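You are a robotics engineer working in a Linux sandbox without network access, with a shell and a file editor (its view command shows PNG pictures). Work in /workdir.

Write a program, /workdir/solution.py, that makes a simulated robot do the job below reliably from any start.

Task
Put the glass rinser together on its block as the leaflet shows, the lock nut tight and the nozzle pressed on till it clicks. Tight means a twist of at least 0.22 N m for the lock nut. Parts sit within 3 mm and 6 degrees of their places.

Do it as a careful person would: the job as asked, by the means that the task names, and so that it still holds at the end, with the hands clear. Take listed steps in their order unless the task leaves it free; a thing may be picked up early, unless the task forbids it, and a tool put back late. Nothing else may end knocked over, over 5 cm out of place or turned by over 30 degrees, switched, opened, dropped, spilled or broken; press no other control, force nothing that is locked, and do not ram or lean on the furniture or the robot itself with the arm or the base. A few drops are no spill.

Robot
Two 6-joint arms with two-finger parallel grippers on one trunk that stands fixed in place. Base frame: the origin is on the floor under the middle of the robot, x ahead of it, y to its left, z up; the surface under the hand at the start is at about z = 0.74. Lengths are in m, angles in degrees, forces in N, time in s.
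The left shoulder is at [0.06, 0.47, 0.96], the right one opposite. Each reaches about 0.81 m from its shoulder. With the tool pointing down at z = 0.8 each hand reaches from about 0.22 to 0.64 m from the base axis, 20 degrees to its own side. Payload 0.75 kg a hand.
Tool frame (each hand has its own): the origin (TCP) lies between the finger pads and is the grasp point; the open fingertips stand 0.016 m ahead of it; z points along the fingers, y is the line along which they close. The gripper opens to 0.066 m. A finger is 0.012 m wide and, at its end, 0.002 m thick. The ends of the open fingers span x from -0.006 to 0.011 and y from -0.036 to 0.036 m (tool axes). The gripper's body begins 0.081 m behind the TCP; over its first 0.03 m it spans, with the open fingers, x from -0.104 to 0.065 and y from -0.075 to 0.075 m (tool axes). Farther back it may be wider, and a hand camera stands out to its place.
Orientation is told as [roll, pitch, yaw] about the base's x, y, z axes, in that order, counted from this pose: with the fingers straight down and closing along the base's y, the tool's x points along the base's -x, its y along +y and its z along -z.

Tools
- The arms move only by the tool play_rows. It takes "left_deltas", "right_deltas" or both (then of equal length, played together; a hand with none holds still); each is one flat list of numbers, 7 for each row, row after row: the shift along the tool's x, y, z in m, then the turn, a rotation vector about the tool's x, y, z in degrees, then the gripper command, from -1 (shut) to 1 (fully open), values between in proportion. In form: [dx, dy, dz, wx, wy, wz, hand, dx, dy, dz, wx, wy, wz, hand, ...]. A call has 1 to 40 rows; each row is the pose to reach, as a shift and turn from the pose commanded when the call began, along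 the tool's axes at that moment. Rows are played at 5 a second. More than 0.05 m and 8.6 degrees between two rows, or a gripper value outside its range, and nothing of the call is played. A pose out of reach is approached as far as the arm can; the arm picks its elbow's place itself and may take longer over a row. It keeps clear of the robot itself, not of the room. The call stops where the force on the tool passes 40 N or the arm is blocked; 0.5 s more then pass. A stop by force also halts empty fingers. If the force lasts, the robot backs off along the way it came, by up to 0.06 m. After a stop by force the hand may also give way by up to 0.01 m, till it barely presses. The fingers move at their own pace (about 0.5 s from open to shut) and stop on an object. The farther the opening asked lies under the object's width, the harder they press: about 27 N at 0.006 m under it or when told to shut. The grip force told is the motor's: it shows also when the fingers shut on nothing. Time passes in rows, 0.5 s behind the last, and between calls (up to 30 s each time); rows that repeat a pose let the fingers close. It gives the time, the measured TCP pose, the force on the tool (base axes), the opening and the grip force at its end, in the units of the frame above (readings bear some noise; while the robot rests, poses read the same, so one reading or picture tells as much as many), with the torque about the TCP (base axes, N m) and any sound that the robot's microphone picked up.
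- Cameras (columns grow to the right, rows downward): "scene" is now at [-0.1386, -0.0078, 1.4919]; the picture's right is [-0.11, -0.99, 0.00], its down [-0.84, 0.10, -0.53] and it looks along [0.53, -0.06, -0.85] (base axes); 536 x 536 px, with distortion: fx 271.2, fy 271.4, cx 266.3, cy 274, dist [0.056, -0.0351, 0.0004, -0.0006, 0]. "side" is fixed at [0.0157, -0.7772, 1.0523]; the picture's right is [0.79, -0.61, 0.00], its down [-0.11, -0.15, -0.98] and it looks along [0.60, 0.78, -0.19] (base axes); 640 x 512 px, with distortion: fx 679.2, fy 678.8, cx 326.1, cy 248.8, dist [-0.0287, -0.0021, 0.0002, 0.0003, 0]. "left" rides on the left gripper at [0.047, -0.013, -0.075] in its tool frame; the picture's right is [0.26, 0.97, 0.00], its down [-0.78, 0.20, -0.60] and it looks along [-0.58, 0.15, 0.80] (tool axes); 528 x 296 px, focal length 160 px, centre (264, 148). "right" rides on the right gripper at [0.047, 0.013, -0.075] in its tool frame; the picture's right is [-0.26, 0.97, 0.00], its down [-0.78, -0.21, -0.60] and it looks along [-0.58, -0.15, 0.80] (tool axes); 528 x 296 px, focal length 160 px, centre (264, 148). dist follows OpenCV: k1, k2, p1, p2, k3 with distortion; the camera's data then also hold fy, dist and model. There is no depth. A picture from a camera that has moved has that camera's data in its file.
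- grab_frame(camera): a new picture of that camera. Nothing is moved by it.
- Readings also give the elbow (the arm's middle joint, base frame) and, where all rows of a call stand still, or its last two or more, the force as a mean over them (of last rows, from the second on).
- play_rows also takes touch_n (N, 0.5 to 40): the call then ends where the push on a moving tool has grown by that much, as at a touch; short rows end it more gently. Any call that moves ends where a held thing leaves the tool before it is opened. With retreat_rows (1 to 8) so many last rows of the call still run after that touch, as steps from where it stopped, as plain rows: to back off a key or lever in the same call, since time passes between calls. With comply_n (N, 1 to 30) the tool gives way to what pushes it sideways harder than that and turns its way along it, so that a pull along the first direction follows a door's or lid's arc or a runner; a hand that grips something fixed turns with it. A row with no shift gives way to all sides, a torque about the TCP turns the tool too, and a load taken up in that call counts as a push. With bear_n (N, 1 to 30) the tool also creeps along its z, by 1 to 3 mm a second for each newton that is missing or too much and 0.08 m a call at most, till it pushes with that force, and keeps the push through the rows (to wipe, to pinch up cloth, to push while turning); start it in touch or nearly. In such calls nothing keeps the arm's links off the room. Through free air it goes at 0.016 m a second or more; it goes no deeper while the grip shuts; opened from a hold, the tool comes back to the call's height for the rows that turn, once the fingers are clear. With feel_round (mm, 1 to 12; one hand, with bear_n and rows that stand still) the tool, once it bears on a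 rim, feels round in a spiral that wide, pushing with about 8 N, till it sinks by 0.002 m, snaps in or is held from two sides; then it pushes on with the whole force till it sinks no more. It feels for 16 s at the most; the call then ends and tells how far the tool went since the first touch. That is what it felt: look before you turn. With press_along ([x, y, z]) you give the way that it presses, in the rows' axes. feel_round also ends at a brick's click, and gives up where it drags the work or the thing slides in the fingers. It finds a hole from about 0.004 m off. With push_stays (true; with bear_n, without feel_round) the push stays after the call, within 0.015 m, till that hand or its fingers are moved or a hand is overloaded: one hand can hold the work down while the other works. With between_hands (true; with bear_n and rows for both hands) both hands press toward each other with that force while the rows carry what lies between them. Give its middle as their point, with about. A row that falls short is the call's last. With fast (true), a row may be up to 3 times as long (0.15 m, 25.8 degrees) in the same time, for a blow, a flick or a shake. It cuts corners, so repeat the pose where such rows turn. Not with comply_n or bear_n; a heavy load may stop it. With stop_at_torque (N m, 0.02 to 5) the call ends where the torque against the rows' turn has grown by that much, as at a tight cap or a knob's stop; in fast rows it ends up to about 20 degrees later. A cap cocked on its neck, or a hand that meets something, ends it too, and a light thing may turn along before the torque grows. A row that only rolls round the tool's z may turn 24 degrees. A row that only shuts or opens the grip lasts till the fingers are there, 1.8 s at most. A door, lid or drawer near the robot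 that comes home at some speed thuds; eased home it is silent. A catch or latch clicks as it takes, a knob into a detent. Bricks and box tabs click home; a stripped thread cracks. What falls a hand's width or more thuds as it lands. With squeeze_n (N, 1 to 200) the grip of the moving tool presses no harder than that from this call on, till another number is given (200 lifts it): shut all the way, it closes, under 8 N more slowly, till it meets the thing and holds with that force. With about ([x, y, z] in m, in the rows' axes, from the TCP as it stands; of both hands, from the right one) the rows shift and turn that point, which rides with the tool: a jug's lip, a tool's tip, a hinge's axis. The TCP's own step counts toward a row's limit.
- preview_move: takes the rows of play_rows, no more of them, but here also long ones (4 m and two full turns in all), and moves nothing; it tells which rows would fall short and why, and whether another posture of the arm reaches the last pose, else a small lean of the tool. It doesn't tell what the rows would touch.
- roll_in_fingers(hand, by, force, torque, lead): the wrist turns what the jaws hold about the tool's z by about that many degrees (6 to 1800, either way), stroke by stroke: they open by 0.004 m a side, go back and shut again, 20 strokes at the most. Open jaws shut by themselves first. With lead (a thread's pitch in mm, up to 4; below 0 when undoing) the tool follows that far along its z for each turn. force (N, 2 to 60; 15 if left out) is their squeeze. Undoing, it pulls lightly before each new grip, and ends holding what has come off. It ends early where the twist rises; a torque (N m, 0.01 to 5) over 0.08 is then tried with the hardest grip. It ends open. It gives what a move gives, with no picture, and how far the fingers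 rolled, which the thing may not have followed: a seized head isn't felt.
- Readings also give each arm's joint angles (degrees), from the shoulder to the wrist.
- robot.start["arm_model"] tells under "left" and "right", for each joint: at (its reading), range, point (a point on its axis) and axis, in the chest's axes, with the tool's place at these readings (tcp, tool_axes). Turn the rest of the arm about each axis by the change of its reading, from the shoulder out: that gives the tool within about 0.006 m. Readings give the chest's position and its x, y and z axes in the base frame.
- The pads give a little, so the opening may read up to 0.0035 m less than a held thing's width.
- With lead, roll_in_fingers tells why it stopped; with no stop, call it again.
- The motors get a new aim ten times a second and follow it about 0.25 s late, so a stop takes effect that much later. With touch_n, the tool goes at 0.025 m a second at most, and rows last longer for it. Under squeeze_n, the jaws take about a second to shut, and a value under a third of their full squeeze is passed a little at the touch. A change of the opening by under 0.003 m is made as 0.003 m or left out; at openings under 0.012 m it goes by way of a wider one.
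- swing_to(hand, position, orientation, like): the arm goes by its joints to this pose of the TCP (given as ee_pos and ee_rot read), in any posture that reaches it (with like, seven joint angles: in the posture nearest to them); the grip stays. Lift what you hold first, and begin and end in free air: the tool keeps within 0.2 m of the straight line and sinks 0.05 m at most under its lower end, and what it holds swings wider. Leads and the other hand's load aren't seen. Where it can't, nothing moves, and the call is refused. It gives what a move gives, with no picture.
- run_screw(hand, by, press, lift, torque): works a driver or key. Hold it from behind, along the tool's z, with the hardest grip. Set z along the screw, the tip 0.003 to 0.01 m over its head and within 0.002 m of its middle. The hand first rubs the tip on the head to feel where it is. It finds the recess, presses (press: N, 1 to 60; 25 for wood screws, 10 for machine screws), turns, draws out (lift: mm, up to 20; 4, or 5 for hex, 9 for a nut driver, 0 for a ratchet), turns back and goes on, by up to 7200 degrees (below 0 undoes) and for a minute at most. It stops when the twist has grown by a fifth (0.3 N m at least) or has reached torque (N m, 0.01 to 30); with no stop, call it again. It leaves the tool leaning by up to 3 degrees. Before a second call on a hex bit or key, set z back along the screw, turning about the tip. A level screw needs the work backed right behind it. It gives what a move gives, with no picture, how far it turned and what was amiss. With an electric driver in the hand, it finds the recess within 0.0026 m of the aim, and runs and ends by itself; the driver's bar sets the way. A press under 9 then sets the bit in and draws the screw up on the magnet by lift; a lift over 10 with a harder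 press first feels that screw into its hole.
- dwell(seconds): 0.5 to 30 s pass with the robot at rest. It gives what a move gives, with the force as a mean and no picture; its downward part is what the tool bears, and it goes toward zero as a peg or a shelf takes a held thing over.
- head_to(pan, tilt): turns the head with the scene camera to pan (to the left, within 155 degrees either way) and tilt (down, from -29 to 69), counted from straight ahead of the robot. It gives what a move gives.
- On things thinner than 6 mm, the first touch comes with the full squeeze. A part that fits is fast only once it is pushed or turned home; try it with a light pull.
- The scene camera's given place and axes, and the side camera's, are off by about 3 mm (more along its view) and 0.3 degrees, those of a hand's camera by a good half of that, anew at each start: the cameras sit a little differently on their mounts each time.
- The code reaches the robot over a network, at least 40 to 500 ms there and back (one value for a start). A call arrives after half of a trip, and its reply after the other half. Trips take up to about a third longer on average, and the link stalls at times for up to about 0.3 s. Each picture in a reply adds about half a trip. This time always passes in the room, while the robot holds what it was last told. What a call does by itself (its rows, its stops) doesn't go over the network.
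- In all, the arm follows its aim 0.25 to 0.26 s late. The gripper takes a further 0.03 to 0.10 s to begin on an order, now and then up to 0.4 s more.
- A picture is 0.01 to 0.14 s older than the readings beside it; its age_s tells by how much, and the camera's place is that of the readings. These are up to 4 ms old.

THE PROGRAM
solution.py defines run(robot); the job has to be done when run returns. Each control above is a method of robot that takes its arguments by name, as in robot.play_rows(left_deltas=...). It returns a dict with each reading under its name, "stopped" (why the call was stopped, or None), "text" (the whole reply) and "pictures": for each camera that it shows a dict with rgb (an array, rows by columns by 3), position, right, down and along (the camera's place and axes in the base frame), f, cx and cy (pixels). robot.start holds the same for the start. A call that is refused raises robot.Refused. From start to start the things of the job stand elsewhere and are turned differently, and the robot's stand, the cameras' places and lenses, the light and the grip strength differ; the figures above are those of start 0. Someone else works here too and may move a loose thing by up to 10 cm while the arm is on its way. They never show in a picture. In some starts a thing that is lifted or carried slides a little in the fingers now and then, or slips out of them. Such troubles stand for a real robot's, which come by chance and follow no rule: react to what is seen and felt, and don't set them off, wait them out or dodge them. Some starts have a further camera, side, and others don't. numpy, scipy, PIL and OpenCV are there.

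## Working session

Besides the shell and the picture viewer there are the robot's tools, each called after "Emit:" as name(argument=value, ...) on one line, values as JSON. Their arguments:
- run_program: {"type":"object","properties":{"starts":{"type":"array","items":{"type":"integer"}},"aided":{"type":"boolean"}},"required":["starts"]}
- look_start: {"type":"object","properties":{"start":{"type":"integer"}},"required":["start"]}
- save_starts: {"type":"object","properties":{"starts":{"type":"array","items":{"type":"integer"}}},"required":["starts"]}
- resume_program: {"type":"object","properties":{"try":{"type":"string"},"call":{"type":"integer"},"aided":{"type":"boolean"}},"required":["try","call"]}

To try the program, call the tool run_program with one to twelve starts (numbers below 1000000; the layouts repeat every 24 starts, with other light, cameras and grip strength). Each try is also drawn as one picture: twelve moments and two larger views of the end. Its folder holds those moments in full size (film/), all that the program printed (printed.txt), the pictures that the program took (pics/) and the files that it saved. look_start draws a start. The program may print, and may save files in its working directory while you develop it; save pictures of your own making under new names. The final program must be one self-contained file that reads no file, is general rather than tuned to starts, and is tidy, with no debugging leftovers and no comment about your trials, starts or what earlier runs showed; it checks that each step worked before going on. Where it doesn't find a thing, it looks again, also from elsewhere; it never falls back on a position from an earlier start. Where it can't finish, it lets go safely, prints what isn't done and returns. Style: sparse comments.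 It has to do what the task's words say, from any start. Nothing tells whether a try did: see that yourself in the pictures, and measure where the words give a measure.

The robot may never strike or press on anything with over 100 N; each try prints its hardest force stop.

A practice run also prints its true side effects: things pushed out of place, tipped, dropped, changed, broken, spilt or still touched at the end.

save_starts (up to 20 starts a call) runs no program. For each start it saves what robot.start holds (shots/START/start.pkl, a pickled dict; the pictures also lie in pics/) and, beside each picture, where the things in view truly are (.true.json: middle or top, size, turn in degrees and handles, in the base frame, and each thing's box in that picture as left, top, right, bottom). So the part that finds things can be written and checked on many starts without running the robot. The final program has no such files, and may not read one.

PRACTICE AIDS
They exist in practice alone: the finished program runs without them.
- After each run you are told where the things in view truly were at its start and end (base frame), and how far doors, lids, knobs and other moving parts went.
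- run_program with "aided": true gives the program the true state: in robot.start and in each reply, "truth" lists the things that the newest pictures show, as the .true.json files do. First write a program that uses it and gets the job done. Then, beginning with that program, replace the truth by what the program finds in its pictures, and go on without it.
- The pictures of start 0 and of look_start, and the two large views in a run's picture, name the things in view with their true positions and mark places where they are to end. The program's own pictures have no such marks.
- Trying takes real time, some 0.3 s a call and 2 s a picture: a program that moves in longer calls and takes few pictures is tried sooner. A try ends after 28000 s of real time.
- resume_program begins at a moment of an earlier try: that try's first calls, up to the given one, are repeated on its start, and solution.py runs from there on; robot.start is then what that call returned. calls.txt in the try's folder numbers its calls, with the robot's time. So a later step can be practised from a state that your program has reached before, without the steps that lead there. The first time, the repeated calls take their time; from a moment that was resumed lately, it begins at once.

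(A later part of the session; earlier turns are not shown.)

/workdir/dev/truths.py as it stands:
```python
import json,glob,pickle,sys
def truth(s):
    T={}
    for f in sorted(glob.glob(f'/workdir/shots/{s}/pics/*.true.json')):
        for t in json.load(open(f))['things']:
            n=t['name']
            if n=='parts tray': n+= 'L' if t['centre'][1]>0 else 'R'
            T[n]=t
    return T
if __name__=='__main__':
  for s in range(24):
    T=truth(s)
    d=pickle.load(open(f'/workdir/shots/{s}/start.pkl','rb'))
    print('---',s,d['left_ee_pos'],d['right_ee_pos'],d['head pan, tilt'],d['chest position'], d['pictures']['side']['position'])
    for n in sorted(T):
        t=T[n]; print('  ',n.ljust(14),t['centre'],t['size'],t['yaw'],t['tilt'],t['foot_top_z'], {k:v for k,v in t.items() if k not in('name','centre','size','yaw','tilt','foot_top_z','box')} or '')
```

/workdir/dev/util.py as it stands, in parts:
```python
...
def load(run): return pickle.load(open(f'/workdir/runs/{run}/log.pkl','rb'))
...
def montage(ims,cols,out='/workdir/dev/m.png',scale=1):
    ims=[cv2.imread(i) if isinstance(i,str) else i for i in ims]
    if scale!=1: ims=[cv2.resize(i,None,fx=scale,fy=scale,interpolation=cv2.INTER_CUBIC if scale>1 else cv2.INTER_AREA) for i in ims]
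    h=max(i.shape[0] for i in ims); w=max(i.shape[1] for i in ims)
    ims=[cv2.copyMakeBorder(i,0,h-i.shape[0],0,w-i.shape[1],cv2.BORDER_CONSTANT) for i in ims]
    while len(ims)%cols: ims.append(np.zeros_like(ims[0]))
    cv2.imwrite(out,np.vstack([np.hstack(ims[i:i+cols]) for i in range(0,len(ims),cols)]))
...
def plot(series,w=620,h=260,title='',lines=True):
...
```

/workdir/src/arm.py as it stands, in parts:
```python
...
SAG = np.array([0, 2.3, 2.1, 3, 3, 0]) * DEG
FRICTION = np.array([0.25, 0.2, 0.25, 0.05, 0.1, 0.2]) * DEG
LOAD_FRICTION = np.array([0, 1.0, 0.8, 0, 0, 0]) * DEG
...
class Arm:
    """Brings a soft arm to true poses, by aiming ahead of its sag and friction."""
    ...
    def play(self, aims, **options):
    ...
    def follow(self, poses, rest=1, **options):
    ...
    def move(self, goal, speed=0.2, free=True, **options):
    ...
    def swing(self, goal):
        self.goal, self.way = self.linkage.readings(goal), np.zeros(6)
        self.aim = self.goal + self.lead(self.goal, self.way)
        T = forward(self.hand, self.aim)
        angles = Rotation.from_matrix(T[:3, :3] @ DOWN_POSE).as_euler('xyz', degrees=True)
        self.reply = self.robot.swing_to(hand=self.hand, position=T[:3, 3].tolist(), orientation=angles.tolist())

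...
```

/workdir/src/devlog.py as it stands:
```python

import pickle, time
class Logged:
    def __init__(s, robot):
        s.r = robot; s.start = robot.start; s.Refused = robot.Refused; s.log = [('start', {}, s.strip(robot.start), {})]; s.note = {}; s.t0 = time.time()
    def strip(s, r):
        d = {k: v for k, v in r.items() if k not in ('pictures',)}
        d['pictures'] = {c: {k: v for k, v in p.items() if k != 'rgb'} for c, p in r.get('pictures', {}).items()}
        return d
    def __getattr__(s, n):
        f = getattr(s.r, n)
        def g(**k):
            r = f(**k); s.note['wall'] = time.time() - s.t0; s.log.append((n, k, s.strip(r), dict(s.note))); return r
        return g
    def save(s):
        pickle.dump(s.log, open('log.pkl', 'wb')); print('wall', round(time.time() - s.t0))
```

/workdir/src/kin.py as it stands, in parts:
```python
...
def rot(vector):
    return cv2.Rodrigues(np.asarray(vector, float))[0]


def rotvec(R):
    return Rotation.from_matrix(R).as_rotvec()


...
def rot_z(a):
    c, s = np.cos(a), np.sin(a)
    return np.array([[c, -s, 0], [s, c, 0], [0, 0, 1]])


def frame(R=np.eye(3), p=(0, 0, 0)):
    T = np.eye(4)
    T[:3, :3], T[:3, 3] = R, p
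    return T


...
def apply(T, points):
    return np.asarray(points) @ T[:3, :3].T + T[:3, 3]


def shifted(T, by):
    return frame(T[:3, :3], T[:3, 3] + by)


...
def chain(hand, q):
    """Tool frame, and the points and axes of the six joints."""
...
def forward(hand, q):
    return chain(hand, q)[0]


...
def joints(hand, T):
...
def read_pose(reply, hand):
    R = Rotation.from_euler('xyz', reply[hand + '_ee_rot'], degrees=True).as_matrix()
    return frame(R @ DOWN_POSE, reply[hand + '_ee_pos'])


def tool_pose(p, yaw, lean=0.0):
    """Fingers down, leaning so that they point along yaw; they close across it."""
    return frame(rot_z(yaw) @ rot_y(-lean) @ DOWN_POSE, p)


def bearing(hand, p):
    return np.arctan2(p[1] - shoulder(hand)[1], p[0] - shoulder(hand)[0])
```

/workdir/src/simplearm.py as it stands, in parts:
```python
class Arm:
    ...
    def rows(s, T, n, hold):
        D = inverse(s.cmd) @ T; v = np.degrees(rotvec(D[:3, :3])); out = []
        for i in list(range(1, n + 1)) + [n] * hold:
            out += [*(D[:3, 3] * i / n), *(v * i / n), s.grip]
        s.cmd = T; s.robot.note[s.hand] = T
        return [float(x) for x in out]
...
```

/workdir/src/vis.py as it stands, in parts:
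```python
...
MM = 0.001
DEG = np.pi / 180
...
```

View /workdir/dev/m.png

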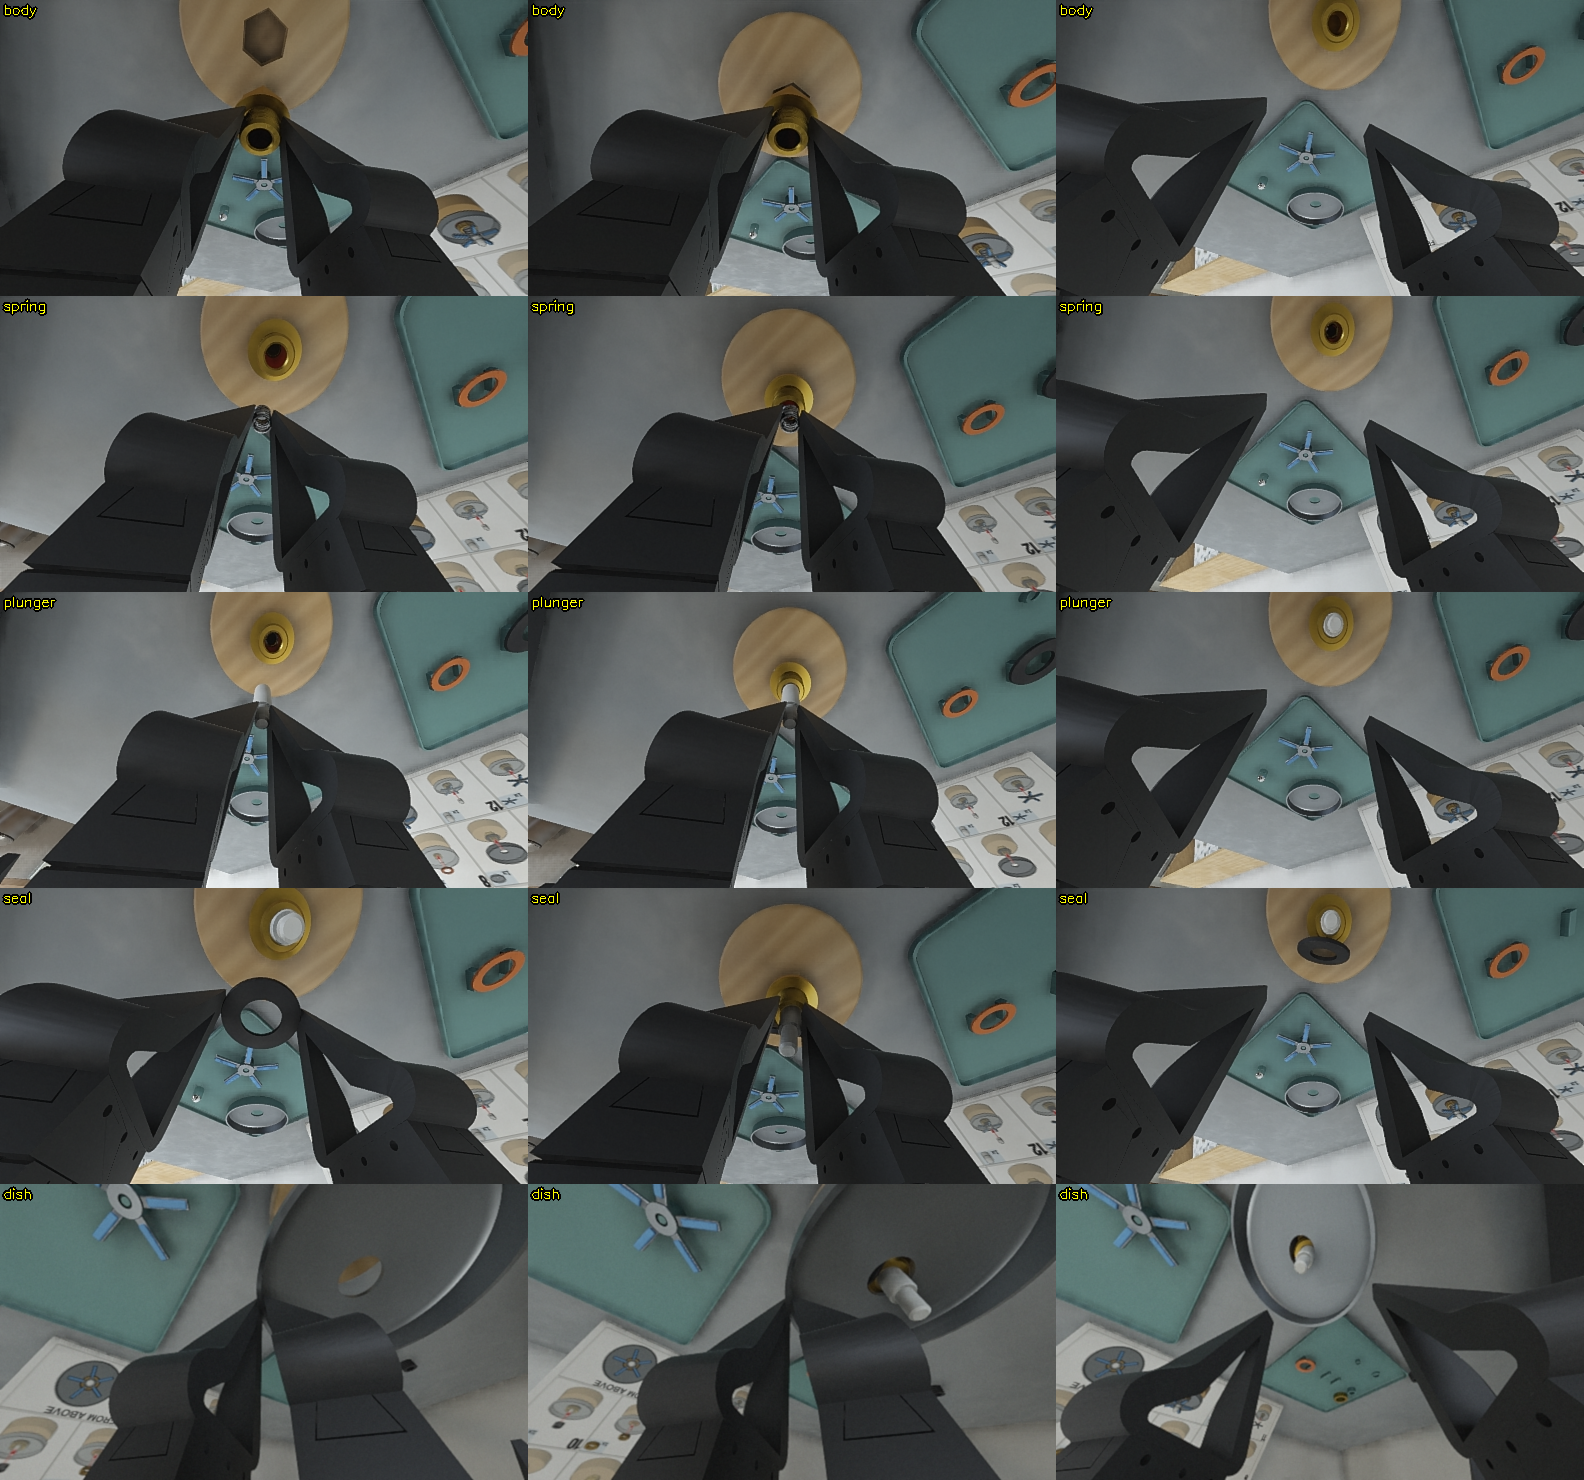

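```bash
cd /workdir; grep -E "^(body|plunger|dish|drag)|down|over|grip" runs/010_start4/printed.txt | sed -n '1,8p;19,23p;29,30p' | cut -c1-150; cd dev; cat > b11.py <<'EOF'
from core import *
def lever(h,q):
    T,pts,ax=chain(h,q); P=[pts[2],pts[3],pts[3]+.1*T[:3,2],pts[3]+.1*T[:3,0]]
    return np.array([[np.cross(ax[j],p-pts[j])[2]*(j<=(1,2,5,5)[i]) for i,p in enumerate(P)] for j in range(6)])
for run in ('010_start1','010_start4'):
    log=load(run); rows=[]
    for i,(n,k,r,note) in enumerate(log):
        if n=='play_rows' and 'left_deltas' in k:
            if r['stopped']: break
            q=joints('left',read_pose(r,'left')); T,pts,ax=chain('left',q)
            rows.append((note['aim']-q,lever('left',q),(ax*(np.cross(T[:3,3]-pts,r['left_contact_force'])+r['left_moment'])).sum(1)))
    lag,Lv,tau=[np.array(x) for x in zip(*rows)]
    for j in range(6):
        A=np.c_[tau[:,j],Lv[:,j],np.ones(len(rows))]; c=np.linalg.lstsq(A,lag[:,j],rcond=1e-4)[0]; print(j,len(rows),'k',round(-1/c[0],1),np.degrees(c[1:]).round(2),'res deg',np.degrees((lag[:,j]-A@c).std()).round(3),np.degrees(lag[:,j].std()).round(2),'tau',tau[:,j].std().round(2))
log=load('010_start1')
for i in list(range(186,198)):
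    n,k,r,note=log[i]
    if n=='play_rows': print(i,r['right_ee_pos'],r['right_contact_force'],r['right_moment'],np.degrees(note['goal']-joints('right',read_pose(r,'right'))).round(1),r['right_grip_width'])
EOF
python b11.py
```

```text
drag [361.4 101.5 776.3] tilt [ 1.2 -0.7] [7.9, -2.6, -0.1] truth [0.369, 0.104, 0.76] [0.74, 0.78] tilt 0 yaw 93.0
drag [350.9  22.5 774.8] tilt [0.3 0.7] [-4.5, 16.5, 8.7] truth [0.353, 0.032, 0.76] [0.74, 0.78] tilt 0 yaw 100.0
body 32
  grip lean 0 err [0.3 0.1 0.2] tilt [0.  0.1] w 0.0239 23.2 in tool [ 0.9 -0.2 49.2]
  over 8 [ 0.3 -0.8  6.3]
  over 3 [-0.1 -0.3  2.5]
  down -4 [ 0.6 -2.   0. ] [0.1, -0.7, 0.9] None []
  down -18 [ 2.2 -1.5 -8.6] [-1.7, 4.6, 7.6] None []
  grip lean 0 err [-0.2  2.1  0.8] tilt [0.3 0.3] w 0.0078 17.0 in tool [-0.7 -1.7 55.5]
  over 8 [-0.6 -1.6  8. ]
  over 3 [-1.7  0.3  1.3]
  down -4 [-0.8 -1.2 -1.2] [-0.1, -1.4, 1.6] None []
  down -14 [  0.6  -1.2 -10.6] [0.7, -0.4, 1.8] None []
dish 177
  grip lean 9 err [-0.5  0.3 -0.8] tilt [-0.1  0. ] w 0.0028 33.3 in tool [ 3.3 61.6 23.5]
0 103 k 97.2 [ 0.    0.    0.    0.   -0.04] res deg 0.241 0.38 tau 0.5
1 103 k 201.8 [ -6.59  76.12 -40.15 -31.86   2.41] res deg 0.7 0.81 tau 1.2
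2 103 k 216.9 [ -0.     3.27 -12.22  11.14  -1.  ] res deg 0.326 0.53 tau 1.53
3 103 k 81.0 [ 0.    0.   -5.9  -7.27 -0.07] res deg 0.119 0.17 tau 0.17
4 103 k -1358.3 [-0.   -0.   12.01 -8.36  0.82] res deg 0.259 0.27 tau 1.18
5 103 k 20.0 [ 0.    0.   -0.    3.6   0.05] res deg 0.175 0.21 tau 0.04
0 39 k 76.9 [ 0.    0.    0.    0.   -0.02] res deg 0.216 0.53 tau 0.65
1 39 k 163.8 [ -5.68  90.72 -65.12 -22.99   1.18] res deg 0.566 0.85 tau 1.63
2 39 k 318.3 [  0.    11.95 -23.89  15.    -1.12] res deg 0.302 0.47 tau 1.54
3 39 k 75.1 [-0.   -0.    5.55 -4.33 -0.08] res deg 0.177 0.27 tau 0.25
4 39 k 450.6 [  0.    -0.     0.68 -15.     1.39] res deg 0.243 0.3 tau 1.26
5 39 k 18.5 [ 0.    0.    0.   43.47 -0.12] res deg 0.321 0.37 tau 0.05
187 [0.617, -0.254, 0.7847] [4.0, 2.2, -2.3] [0.0, -0.05, -0.07] [-0.1 -1.5  0.8 -0.1 -0.4 -0.1] 0.0171
188 [0.622, -0.2532, 0.7723] [-6.6, -2.6, 1.5] [-0.08, 0.05, -0.05] [ 0.  -0.8  1.2 -0.1 -0.6  0. ] 0.0171
189 [0.6243, -0.2525, 0.7712] [2.1, 0.6, 1.7] [-0.03, 0.03, -0.07] [ 0.   0.2  0.5 -0.1 -0.1  0. ] 0.0171
190 [0.6243, -0.2526, 0.771] [0.6, 0.5, 5.3] [0.2, 0.13, 0.17] [ 0.   0.2  0.5 -0.  -0.1  0.2] 0.0035
191 [0.6194, -0.2541, 0.7914] [5.8, 1.8, -3.0] [0.01, -0.09, 0.08] [ 0.  -0.3 -0.3 -0.2  0.  -0.1] 0.0032
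193 [0.6087, -0.258, 0.9008] [3.8, 0.3, -3.5] [-0.08, 0.02, 0.05] [ 0.  -0.   0.3 -0.  -0.7  0.2] 0.0032
194 [0.4299, -0.0055, 0.8964] [-7.7, -9.0, -2.6] [0.0, -0.14, -0.03] [-0.1 -0.4  0.6  0.  -0.6  0. ] 0.0032
195 [0.436, 0.0023, 0.8648] [-3.6, -6.6, 2.6] [0.03, 0.26, -0.01] [-0.1  0.4  0.4 -0.  -0.2 -0.2] 0.0035
197 [0.4377, 0.0002, 0.8613] [3.5, 2.9, 1.9] [0.14, 0.31, 0.11] [ 0.2  0.3 -0.1 -0.4 -0.5  0.3] 0.0041
```

```bash
cd /workdir/dev; cat > b12.py <<'EOF'
from core import *
exec(open('../src/arm.py').read())
ims=[]
R=[]
for run in ('010_start1','010_start4'):
    log=load(run); pg=None
    for i,(n,k,r,note) in enumerate(log):
        if n=='play_rows' and 'left_deltas' in k:
            if r['stopped']: break
            q=joints('left',read_pose(r,'left')); T,pts,ax=chain('left',q); lever=np.cross(ax,pts[3]+.1*T[:3,2]-pts)[:,2]
            if pg is not None and abs(note['goal']-pg).max()>1e-4 and r['left_contact_force'][2]<3.5: R.append((np.degrees(note['aim']-q-SAG*lever),note['way'],np.degrees(q-pq),np.degrees(q),lever,np.degrees(FRICTION+LOAD_FRICTION*abs(lever))))
            pg=note['goal']; pq=q
lag,way,dq,q,lever,fr=[np.array(x) for x in zip(*R)]
for j in (0,1,2,3,4):
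    ims.append(plot([(np.arcsinh(dq[way[:,j]==w,j]*3),np.clip(lag[way[:,j]==w,j],-1.5,1.5)) for w in (-1,1)],520,250,f'j{j} lag-sag vs asinh(3dq)',False))
    if j in(1,2,4): ims.append(plot([(q[way[:,j]==w,2],np.clip(lag[way[:,j]==w,j],-1.5,1.5)) for w in (-1,1)],520,250,f'j{j} lag-sag vs q2',False))
montage(ims,3)
EOF
python b12.py
```

```text
(no output)
```

View /workdir/dev/m.png

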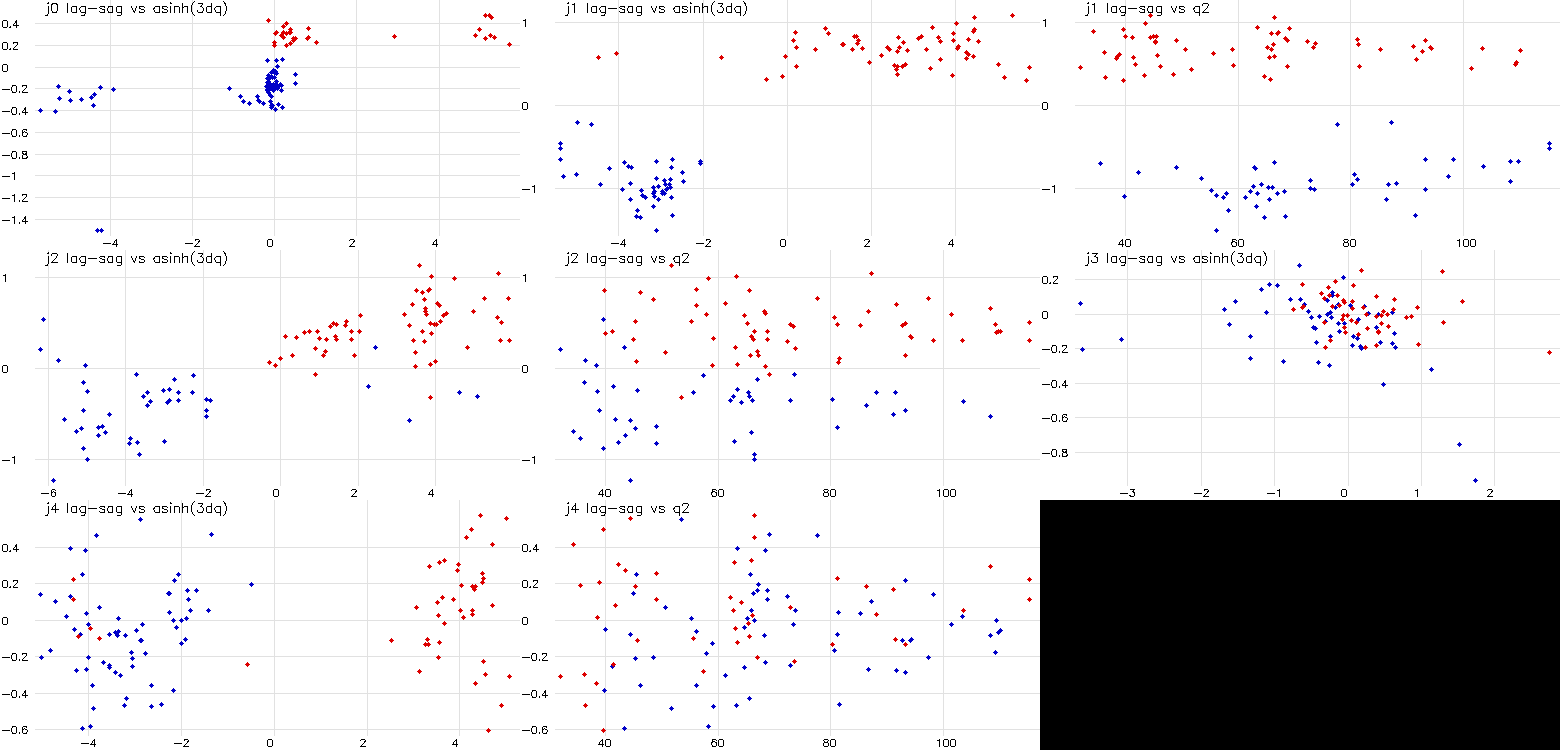

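```bash
cd /workdir/dev; cat >> b12.py <<'EOF'
res=lag-way*fr; ok=abs(res).max(1)<1.2
print(np.corrcoef(res[ok].T).round(2)); print(res[ok].mean(0),res[ok].std(0))
E=[]
for r_,q_ in zip(res,np.radians(q)):
    A=forward('left',q_); B=forward('left',q_-np.radians(r_)); E.append(np.r_[rot_z(-q_[0])@(B-A)[:3,3]*1e3,np.degrees(rot_z(-q_[0])@rotvec(B[:3,:3]@A[:3,:3].T))])
E=np.array(E)
for name,m in (('down',ok&(way[:,1]>0)),('up',ok&(way[:,1]<0)),('small down',ok&(way[:,1]>0)&(abs(dq).max(1)<4))): print(name,m.sum(),E[m].mean(0).round(2),E[m].std(0).round(2))
m=ok[1:]&ok[:-1]&(way[1:,1]>0)&(way[:-1,1]>0); print([round(np.corrcoef(E[1:][m,k],E[:-1][m,k])[0,1],2) for k in range(6)])
print(np.corrcoef(E[ok&(way[:,1]>0)].T).round(2))
EOF
python b12.py
```

```text
[[ 1.   -0.04 -0.04 -0.23  0.06  0.24]
 [-0.04  1.   -0.71  0.13  0.67  0.  ]
 [-0.04 -0.71  1.   -0.12 -0.86  0.11]
 [-0.23  0.13 -0.12  1.    0.09 -0.49]
 [ 0.06  0.67 -0.86  0.09  1.   -0.02]
 [ 0.24  0.    0.11 -0.49 -0.02  1.  ]]
[ 0.0535 -0.1442  0.0137 -0.0198 -0.0051  0.0005] [0.1031 0.2126 0.3075 0.1281 0.255  0.2261]
down 64 [-0.3  -0.38 -0.78  0.02  0.06 -0.07] [0.86 0.96 1.19 0.11 0.22 0.23]
up 47 [-0.24 -0.38 -1.89  0.02  0.23 -0.05] [0.64 0.7  1.34 0.11 0.19 0.18]
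small down 27 [-0.66 -0.88 -1.15  0.04  0.1  -0.18] [1.1  1.04 1.41 0.11 0.27 0.23]
[np.float64(0.69), np.float64(0.88), np.float64(0.58), np.float64(0.46), np.float64(0.53), np.float64(0.62)]
[[ 1.    0.12  0.6   0.08 -0.69  0.33]
 [ 0.12  1.    0.17  0.17 -0.06  0.51]
 [ 0.6   0.17  1.    0.05 -0.68  0.19]
 [ 0.08  0.17  0.05  1.   -0.03  0.26]
 [-0.69 -0.06 -0.68 -0.03  1.   -0.13]
 [ 0.33  0.51  0.19  0.26 -0.13  1.  ]]
```

```bash
cd /workdir/dev; cat > b13.py <<'EOF'
from core import *
exec(open('../src/arm.py').read())
ims=[]
for run in ('010_start1','008_start4','007_start4'):
  for hyp in (1,2):
    log=load(run); C=None; E=[]; last=log[0][2]
    for i,(n,k,r,note) in enumerate(log):
        if n=='swing_to' and k['hand']=='left': C=read_pose({'left_ee_pos':k['position'],'left_ee_rot':k['orientation']},'left')
        if n=='play_rows' and 'left_deltas' in k:
            if r['stopped']: break
            d=np.array(k['left_deltas'][-7:]); M=read_pose(last,'left')[:3,:3] if hyp==2 else C[:3,:3]
            C=frame(rot(M@np.radians(d[3:6]))@C[:3,:3],C[:3,3]+M@d[:3])
            T=read_pose(r,'left'); q=joints('left',T); _,pts,ax=chain('left',q); lever=np.cross(ax,pts[3]+.1*T[:3,2]-pts)[:,2]
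            E.append(np.degrees(joints('left',C)-q-SAG*lever))
        if 'left_ee_pos' in r: last=r
    E=np.clip(E,-4,4); ims.append(plot([(np.arange(len(E)),E[:,j]) for j in (0,3,4,5)],780,250,f'{run} H{hyp}'))
montage(ims,2)
EOF
python b13.py
```

```text
(no output)
```

View /workdir/dev/m.png

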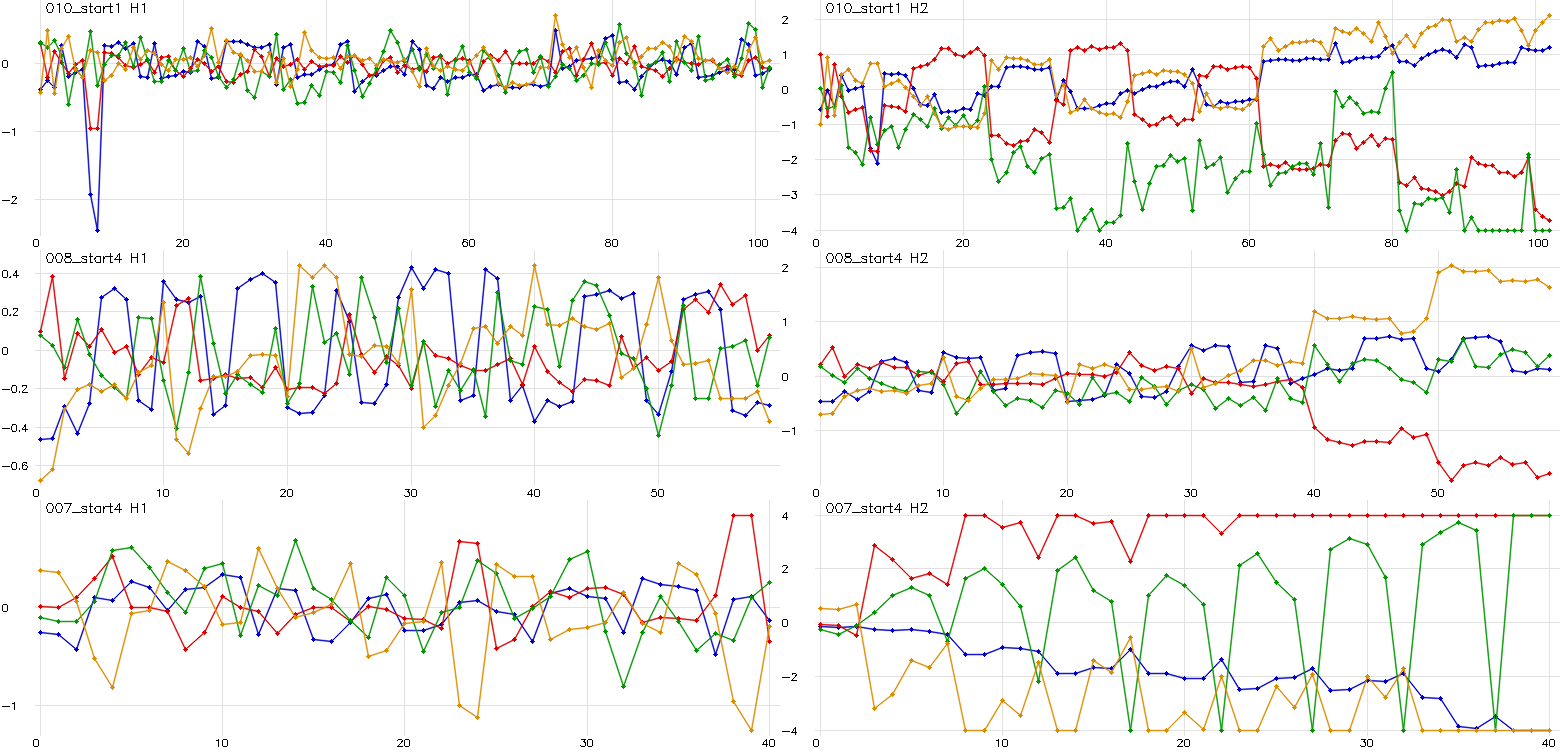

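```bash
cd /workdir/src; cat > exp7.py <<'EOF'

def run(robot):
    robot = Logged(robot)
    try: go(robot)
    finally: robot.save()
def go(robot):
    h='left'; a=Arm(robot,h); a.opening=0; Arm(robot,'right').swing(tool_pose([.33,-.35,.95],0.3))
    p=np.array([.35,.02,.84]); b=bearing(h,p); T=tool_pose(p,b); Rz=rot_z(b)
    a.swing(shifted(T,[0,0,.06])); a.move(T,speed=.08,free=False)
    pats=dict(A=[(0,0,5),(0,0,10),(0,0,10),(0,0,8),(0,0,5),(0,0,2),(0,0,0)],
      B=[(0,0,7),(3,3,10),(3,3,10),(1.5,1.5,9),(0,0,7),(0,0,5),(0,0,2),(0,0,0)],
      C=[(0,0,7),(3,3,10),(3,3,10)]+[(.3*z,.3*z,z) for z in (8,6,4,2,1,0)],
      D=[(0,0,7),(3,3,10),(3,3,10)]+[(3*(z/10)**2,3*(z/10)**2,z) for z in (9,8,7,6,5,4,3,2,1,0)],
      E=[(0,0,7),(-3,3,10),(-3,3,10)]+[(-3*(z/10)**2,3*(z/10)**2,z) for z in (9,8,7,6,5,4,3,2,1,0)])
    for n,pat in pats.items():
        for k in range(9):
            robot.note.update(pat=n,k=k,target=p); a.follow([shifted(T,Rz@d*MM) for d in pat])
    robot.note['pat']=None
    K=np.array([90,265,227,40,37,20.])
    for lean in (0,30):
        p=np.array([.32,.0,.755]); T=tool_pose(p,bearing(h,p),lean*DEG); a.move(shifted(T,[0,0,.02])); a.move(shifted(T,[0,0,-.002]),speed=.02,free=False); aim0=a.aim
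        _,pts,ax=chain(h,a.q); J=np.cross(ax,apply(a.pose,[0,0,.016])-pts)
        for F in ((0,0,0),(0,0,-10),(0,0,-20),(4,0,-20),(8,0,-20),(0,0,-20),(0,4,-20),(0,8,-20),(0,0,-20),(0,0,0)):
            robot.note['F']=F; aim=aim0+J@(Rz@F)/K; r=a.play([(a.aim+aim)/2,aim,aim,aim]); robot.note['F']=None
        a.move(shifted(T,[0,0,.03]))
EOF
cat kin.py vis.py arm.py devlog.py exp7.py > ../solution.py
```

```text
(no output)
```

Emit:
run_program(starts=[4,1,2], aided=true)

```text
start 4: the program ran to its end; ended at 176 s after 74 calls; force stops 0; side effects: none; picture: runs/011_start4/film.png
truly, at the start (base frame, m): holding block middle [0.529, 0.097, 0.76], turned 100.0 degrees; valve body middle [0.439, 0.231, 0.769], turned -18.0 degrees; valve ball middle [0.417, 0.315, 0.75], turned 58.0 degrees; valve spring middle [0.498, 0.405, 0.753], turned -155.0 degrees; plunger middle [0.611, 0.34, 0.771], turned -175.0 degrees; rubber seal middle [0.538, 0.307, 0.755], turned -90.0 degrees; drip dish middle [0.593, -0.165, 0.754], turned -90.0 degrees; fibre washer middle [0.538, 0.229, 0.754], turned -90.0 degrees; rubber boot middle [0.472, 0.468, 0.748], turned -173.0 degrees; press star middle [0.472, -0.073, 0.76], turned -90.0 degrees; lock nut middle [0.608, 0.277, 0.75], turned 61.0 degrees; spray nozzle middle [0.463, -0.185, 0.756], turned -90.0 degrees; parts tray middle [0.538, -0.125, 0.751], turned -90.0 degrees; parts tray middle [0.538, 0.305, 0.748], turned -90.0 degrees
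truly, at the end (base frame, m): holding block middle [0.529, 0.097, 0.76], turned 100.0 degrees; valve body middle [0.439, 0.231, 0.769], turned -18.0 degrees; valve ball middle [0.417, 0.315, 0.75], turned 58.0 degrees; valve spring middle [0.498, 0.405, 0.753], turned -155.0 degrees; plunger middle [0.611, 0.34, 0.771], turned -175.0 degrees; rubber seal middle [0.538, 0.307, 0.755], turned -90.0 degrees; drip dish middle [0.593, -0.165, 0.754], turned -90.0 degrees; fibre washer middle [0.538, 0.229, 0.754], turned -90.0 degrees; rubber boot middle [0.472, 0.468, 0.748], turned -173.0 degrees; press star middle [0.472, -0.073, 0.76], turned -90.0 degrees; lock nut middle [0.608, 0.277, 0.75], turned 61.0 degrees; spray nozzle middle [0.463, -0.185, 0.756], turned -90.0 degrees; parts tray middle [0.538, -0.125, 0.751], turned -90.0 degrees; parts tray middle [0.538, 0.305, 0.748], turned -90.0 degrees
wall 152

start 1: the program ran to its end; ended at 185 s after 74 calls; force stops 1, the hardest at 42 N; side effects: none; picture: runs/011_start1/film.png
truly, at the start (base frame, m): holding block middle [0.511, 0.049, 0.76], turned -92.0 degrees; valve body middle [0.477, 0.183, 0.769], turned -56.0 degrees; valve ball middle [0.582, 0.268, 0.75], turned -23.0 degrees; valve spring middle [0.558, 0.424, 0.749], turned 87.0 degrees; plunger middle [0.423, 0.304, 0.771], turned 132.0 degrees; rubber seal middle [0.538, 0.257, 0.755], turned -90.0 degrees; drip dish middle [0.594, -0.199, 0.754], turned -88.0 degrees; fibre washer middle [0.538, 0.179, 0.754], turned -90.0 degrees; rubber boot middle [0.396, 0.396, 0.748], turned 135.0 degrees; press star middle [0.47, -0.113, 0.76], turned -88.0 degrees; lock nut middle [0.579, 0.339, 0.75], turned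 -144.0 degrees; spray nozzle middle [0.465, -0.225, 0.756], turned -88.0 degrees; parts tray middle [0.538, -0.162, 0.751], turned -88.0 degrees; parts tray middle [0.538, 0.255, 0.748], turned -90.0 degrees
truly, at the end (base frame, m): holding block middle [0.511, 0.049, 0.76], turned -92.0 degrees; valve body middle [0.477, 0.183, 0.769], turned -56.0 degrees; valve ball middle [0.582, 0.268, 0.75], turned -23.0 degrees; valve spring middle [0.558, 0.424, 0.749], turned 87.0 degrees; plunger middle [0.423, 0.304, 0.771], turned 132.0 degrees; rubber seal middle [0.538, 0.257, 0.755], turned -90.0 degrees; drip dish middle [0.594, -0.199, 0.754], turned -88.0 degrees; fibre washer middle [0.538, 0.179, 0.754], turned -90.0 degrees; rubber boot middle [0.396, 0.396, 0.748], turned 135.0 degrees; press star middle [0.47, -0.113, 0.76], turned -88.0 degrees; lock nut middle [0.579, 0.339, 0.75], turned -144.0 degrees; spray nozzle middle [0.465, -0.225, 0.756], turned -88.0 degrees; parts tray middle [0.538, -0.162, 0.751], turned -88.0 degrees; parts tray middle [0.538, 0.255, 0.748], turned -90.0 degrees
wall 155

start 2: the program ran to its end; ended at 189 s after 74 calls; force stops 0; side effects: none; picture: runs/011_start2/film.png
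truly, at the start (base frame, m): holding block middle [0.483, 0.09, 0.76], turned 11.0 degrees; valve body middle [0.591, 0.405, 0.769], turned 143.0 degrees; valve ball middle [0.495, 0.394, 0.75], turned 151.0 degrees; valve spring middle [0.447, 0.243, 0.753], turned 145.0 degrees; plunger middle [0.653, 0.234, 0.771], turned -23.0 degrees; rubber seal middle [0.538, 0.307, 0.755], turned -90.0 degrees; drip dish middle [0.599, -0.169, 0.754], turned -89.0 degrees; fibre washer middle [0.538, 0.229, 0.754], turned -90.0 degrees; rubber boot middle [0.643, 0.324, 0.752], turned -95.0 degrees; press star middle [0.477, -0.079, 0.76], turned -89.0 degrees; lock nut middle [0.468, 0.47, 0.746], turned -30.0 degrees; spray nozzle middle [0.47, -0.191, 0.756], turned -89.0 degrees; parts tray middle [0.544, -0.13, 0.751], turned -89.0 degrees; parts tray middle [0.538, 0.305, 0.748], turned -90.0 degrees
truly, at the end (base frame, m): holding block middle [0.483, 0.09, 0.76], turned 11.0 degrees; valve body middle [0.591, 0.405, 0.769], turned 143.0 degrees; valve ball middle [0.495, 0.394, 0.75], turned 151.0 degrees; valve spring middle [0.447, 0.243, 0.753], turned 145.0 degrees; plunger middle [0.653, 0.234, 0.771], turned -23.0 degrees; rubber seal middle [0.538, 0.307, 0.755], turned -90.0 degrees; drip dish middle [0.599, -0.169, 0.754], turned -89.0 degrees; fibre washer middle [0.538, 0.229, 0.754], turned -90.0 degrees; rubber boot middle [0.643, 0.324, 0.752], turned -95.0 degrees; press star middle [0.477, -0.079, 0.76], turned -89.0 degrees; lock nut middle [0.468, 0.47, 0.746], turned -30.0 degrees; spray nozzle middle [0.47, -0.191, 0.756], turned -89.0 degrees; parts tray middle [0.544, -0.13, 0.751], turned -89.0 degrees; parts tray middle [0.538, 0.305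, 0.748], turned -90.0 degrees
wall 161
```

```bash
cd /workdir/dev; cat > b14.py <<'EOF'
from core import *
for run in ('011_start4','011_start1','011_start2'):
    E={}
    for n,k,r,note in load(run):
        if n=='play_rows':
            T=read_pose(r,'left'); Rz=rot_z(-bearing('left',T[:3,3]))
            if note.get('pat') and note['k']>0: E.setdefault(note['pat'],[]).append(Rz@(T[:3,3]-note['target'])*1e3)
            if note.get('F') and run[-1]=='4': print(note['F'],(Rz@r['left_contact_force']).round(1),(Rz@(apply(T,[0,0,.016])-[.32,0,.74])*1e3).round(1),r['stopped'])
    for n,e in E.items(): print(run,n,np.mean(e,0).round(2),np.std(e,0).round(2))
EOF
python b14.py
```

```text
(0, 0, 0) [-0.  -0.2  6.8] [-0.3 -1.1 -1.1] None
(0, 0, -10) [-0.2  0.  15.2] [-0.2 -1.  -1.1] None
(0, 0, -20) [ 3.7  0.1 25.8] [-0.3 -0.9 -1. ] None
(4, 0, -20) [-8.5  0.  29.4] [-0.1 -0.8 -1.1] None
(8, 0, -20) [-13.6   0.1  31.4] [ 0.1 -0.9 -1.1] None
(0, 0, -20) [-3.2  1.1 23.8] [-0.3 -0.9 -1. ] None
(0, 4, -20) [ 1.5 -3.7 26.6] [-0.3 -0.9 -1.1] None
(0, 8, -20) [ 0.1 -7.7 24.6] [-0.2 -0.9 -1.1] None
(0, 0, -20) [ 2.   0.5 28.2] [-0.3 -0.9 -1. ] None
(0, 0, 0) [-5.2  0.7  5.5] [-0.2 -1.  -1.1] None
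(0, 0, 0) [-4.8  0.7  3.9] [10.1 -0.9  2.7] None
(0, 0, -10) [-0.5 -0.7 12.8] [10.1 -0.8  2.7] None
(0, 0, -20) [ 3.6  0.9 18.3] [10.1 -0.6  2.7] None
(4, 0, -20) [-2.5 -0.1 20.3] [10.  -0.6  2.5] None
(8, 0, -20) [-10.5   0.1  25.7] [10.2 -0.7  2.4] None
(0, 0, -20) [ 4.7 -0.6 18.6] [ 9.9 -0.6  2.6] None
(0, 4, -20) [ 5.2 -3.4 18.1] [10.  -0.6  2.6] None
(0, 8, -20) [ 6.1 -7.9 18.3] [10.  -0.6  2.6] None
(0, 0, -20) [ 7.5 -0.3 20.2] [ 9.9 -0.6  2.6] None
(0, 0, 0) [ 0.4 -0.3  1.8] [11.1 -0.9  2.9] None
011_start4 A [-0.76  1.56 -0.79] [0.61 0.42 0.78]
011_start4 B [-0.31  0.54 -1.17] [1.12 0.21 1.07]
011_start4 C [-0.33  0.84 -2.09] [0.4  0.35 0.72]
011_start4 D [-0.8   0.74 -2.07] [0.92 0.25 0.82]
011_start4 E [-0.55  0.61 -1.11] [0.95 0.17 1.47]
011_start1 A [-0.29  0.06 -0.82] [0.54 0.15 0.82]
011_start1 B [-0.24  0.14 -1.06] [0.74 0.33 1.  ]
011_start1 C [-0.56  0.31 -3.01] [0.39 0.48 0.89]
011_start1 D [-0.53  0.1  -2.29] [0.34 0.21 0.85]
011_start1 E [-0.5   0.04 -1.59] [0.43 0.18 0.94]
011_start2 A [-0.29  0.2  -0.11] [0.24 0.11 0.32]
011_start2 B [-0.32  0.61 -0.42] [0.29 0.26 0.33]
011_start2 C [-0.86  0.53 -3.26] [0.27 0.37 0.7 ]
011_start2 D [-0.7   0.41 -1.69] [0.58 0.19 0.62]
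011_start2 E [-0.45  0.35 -1.11] [0.57 0.37 0.92]
```

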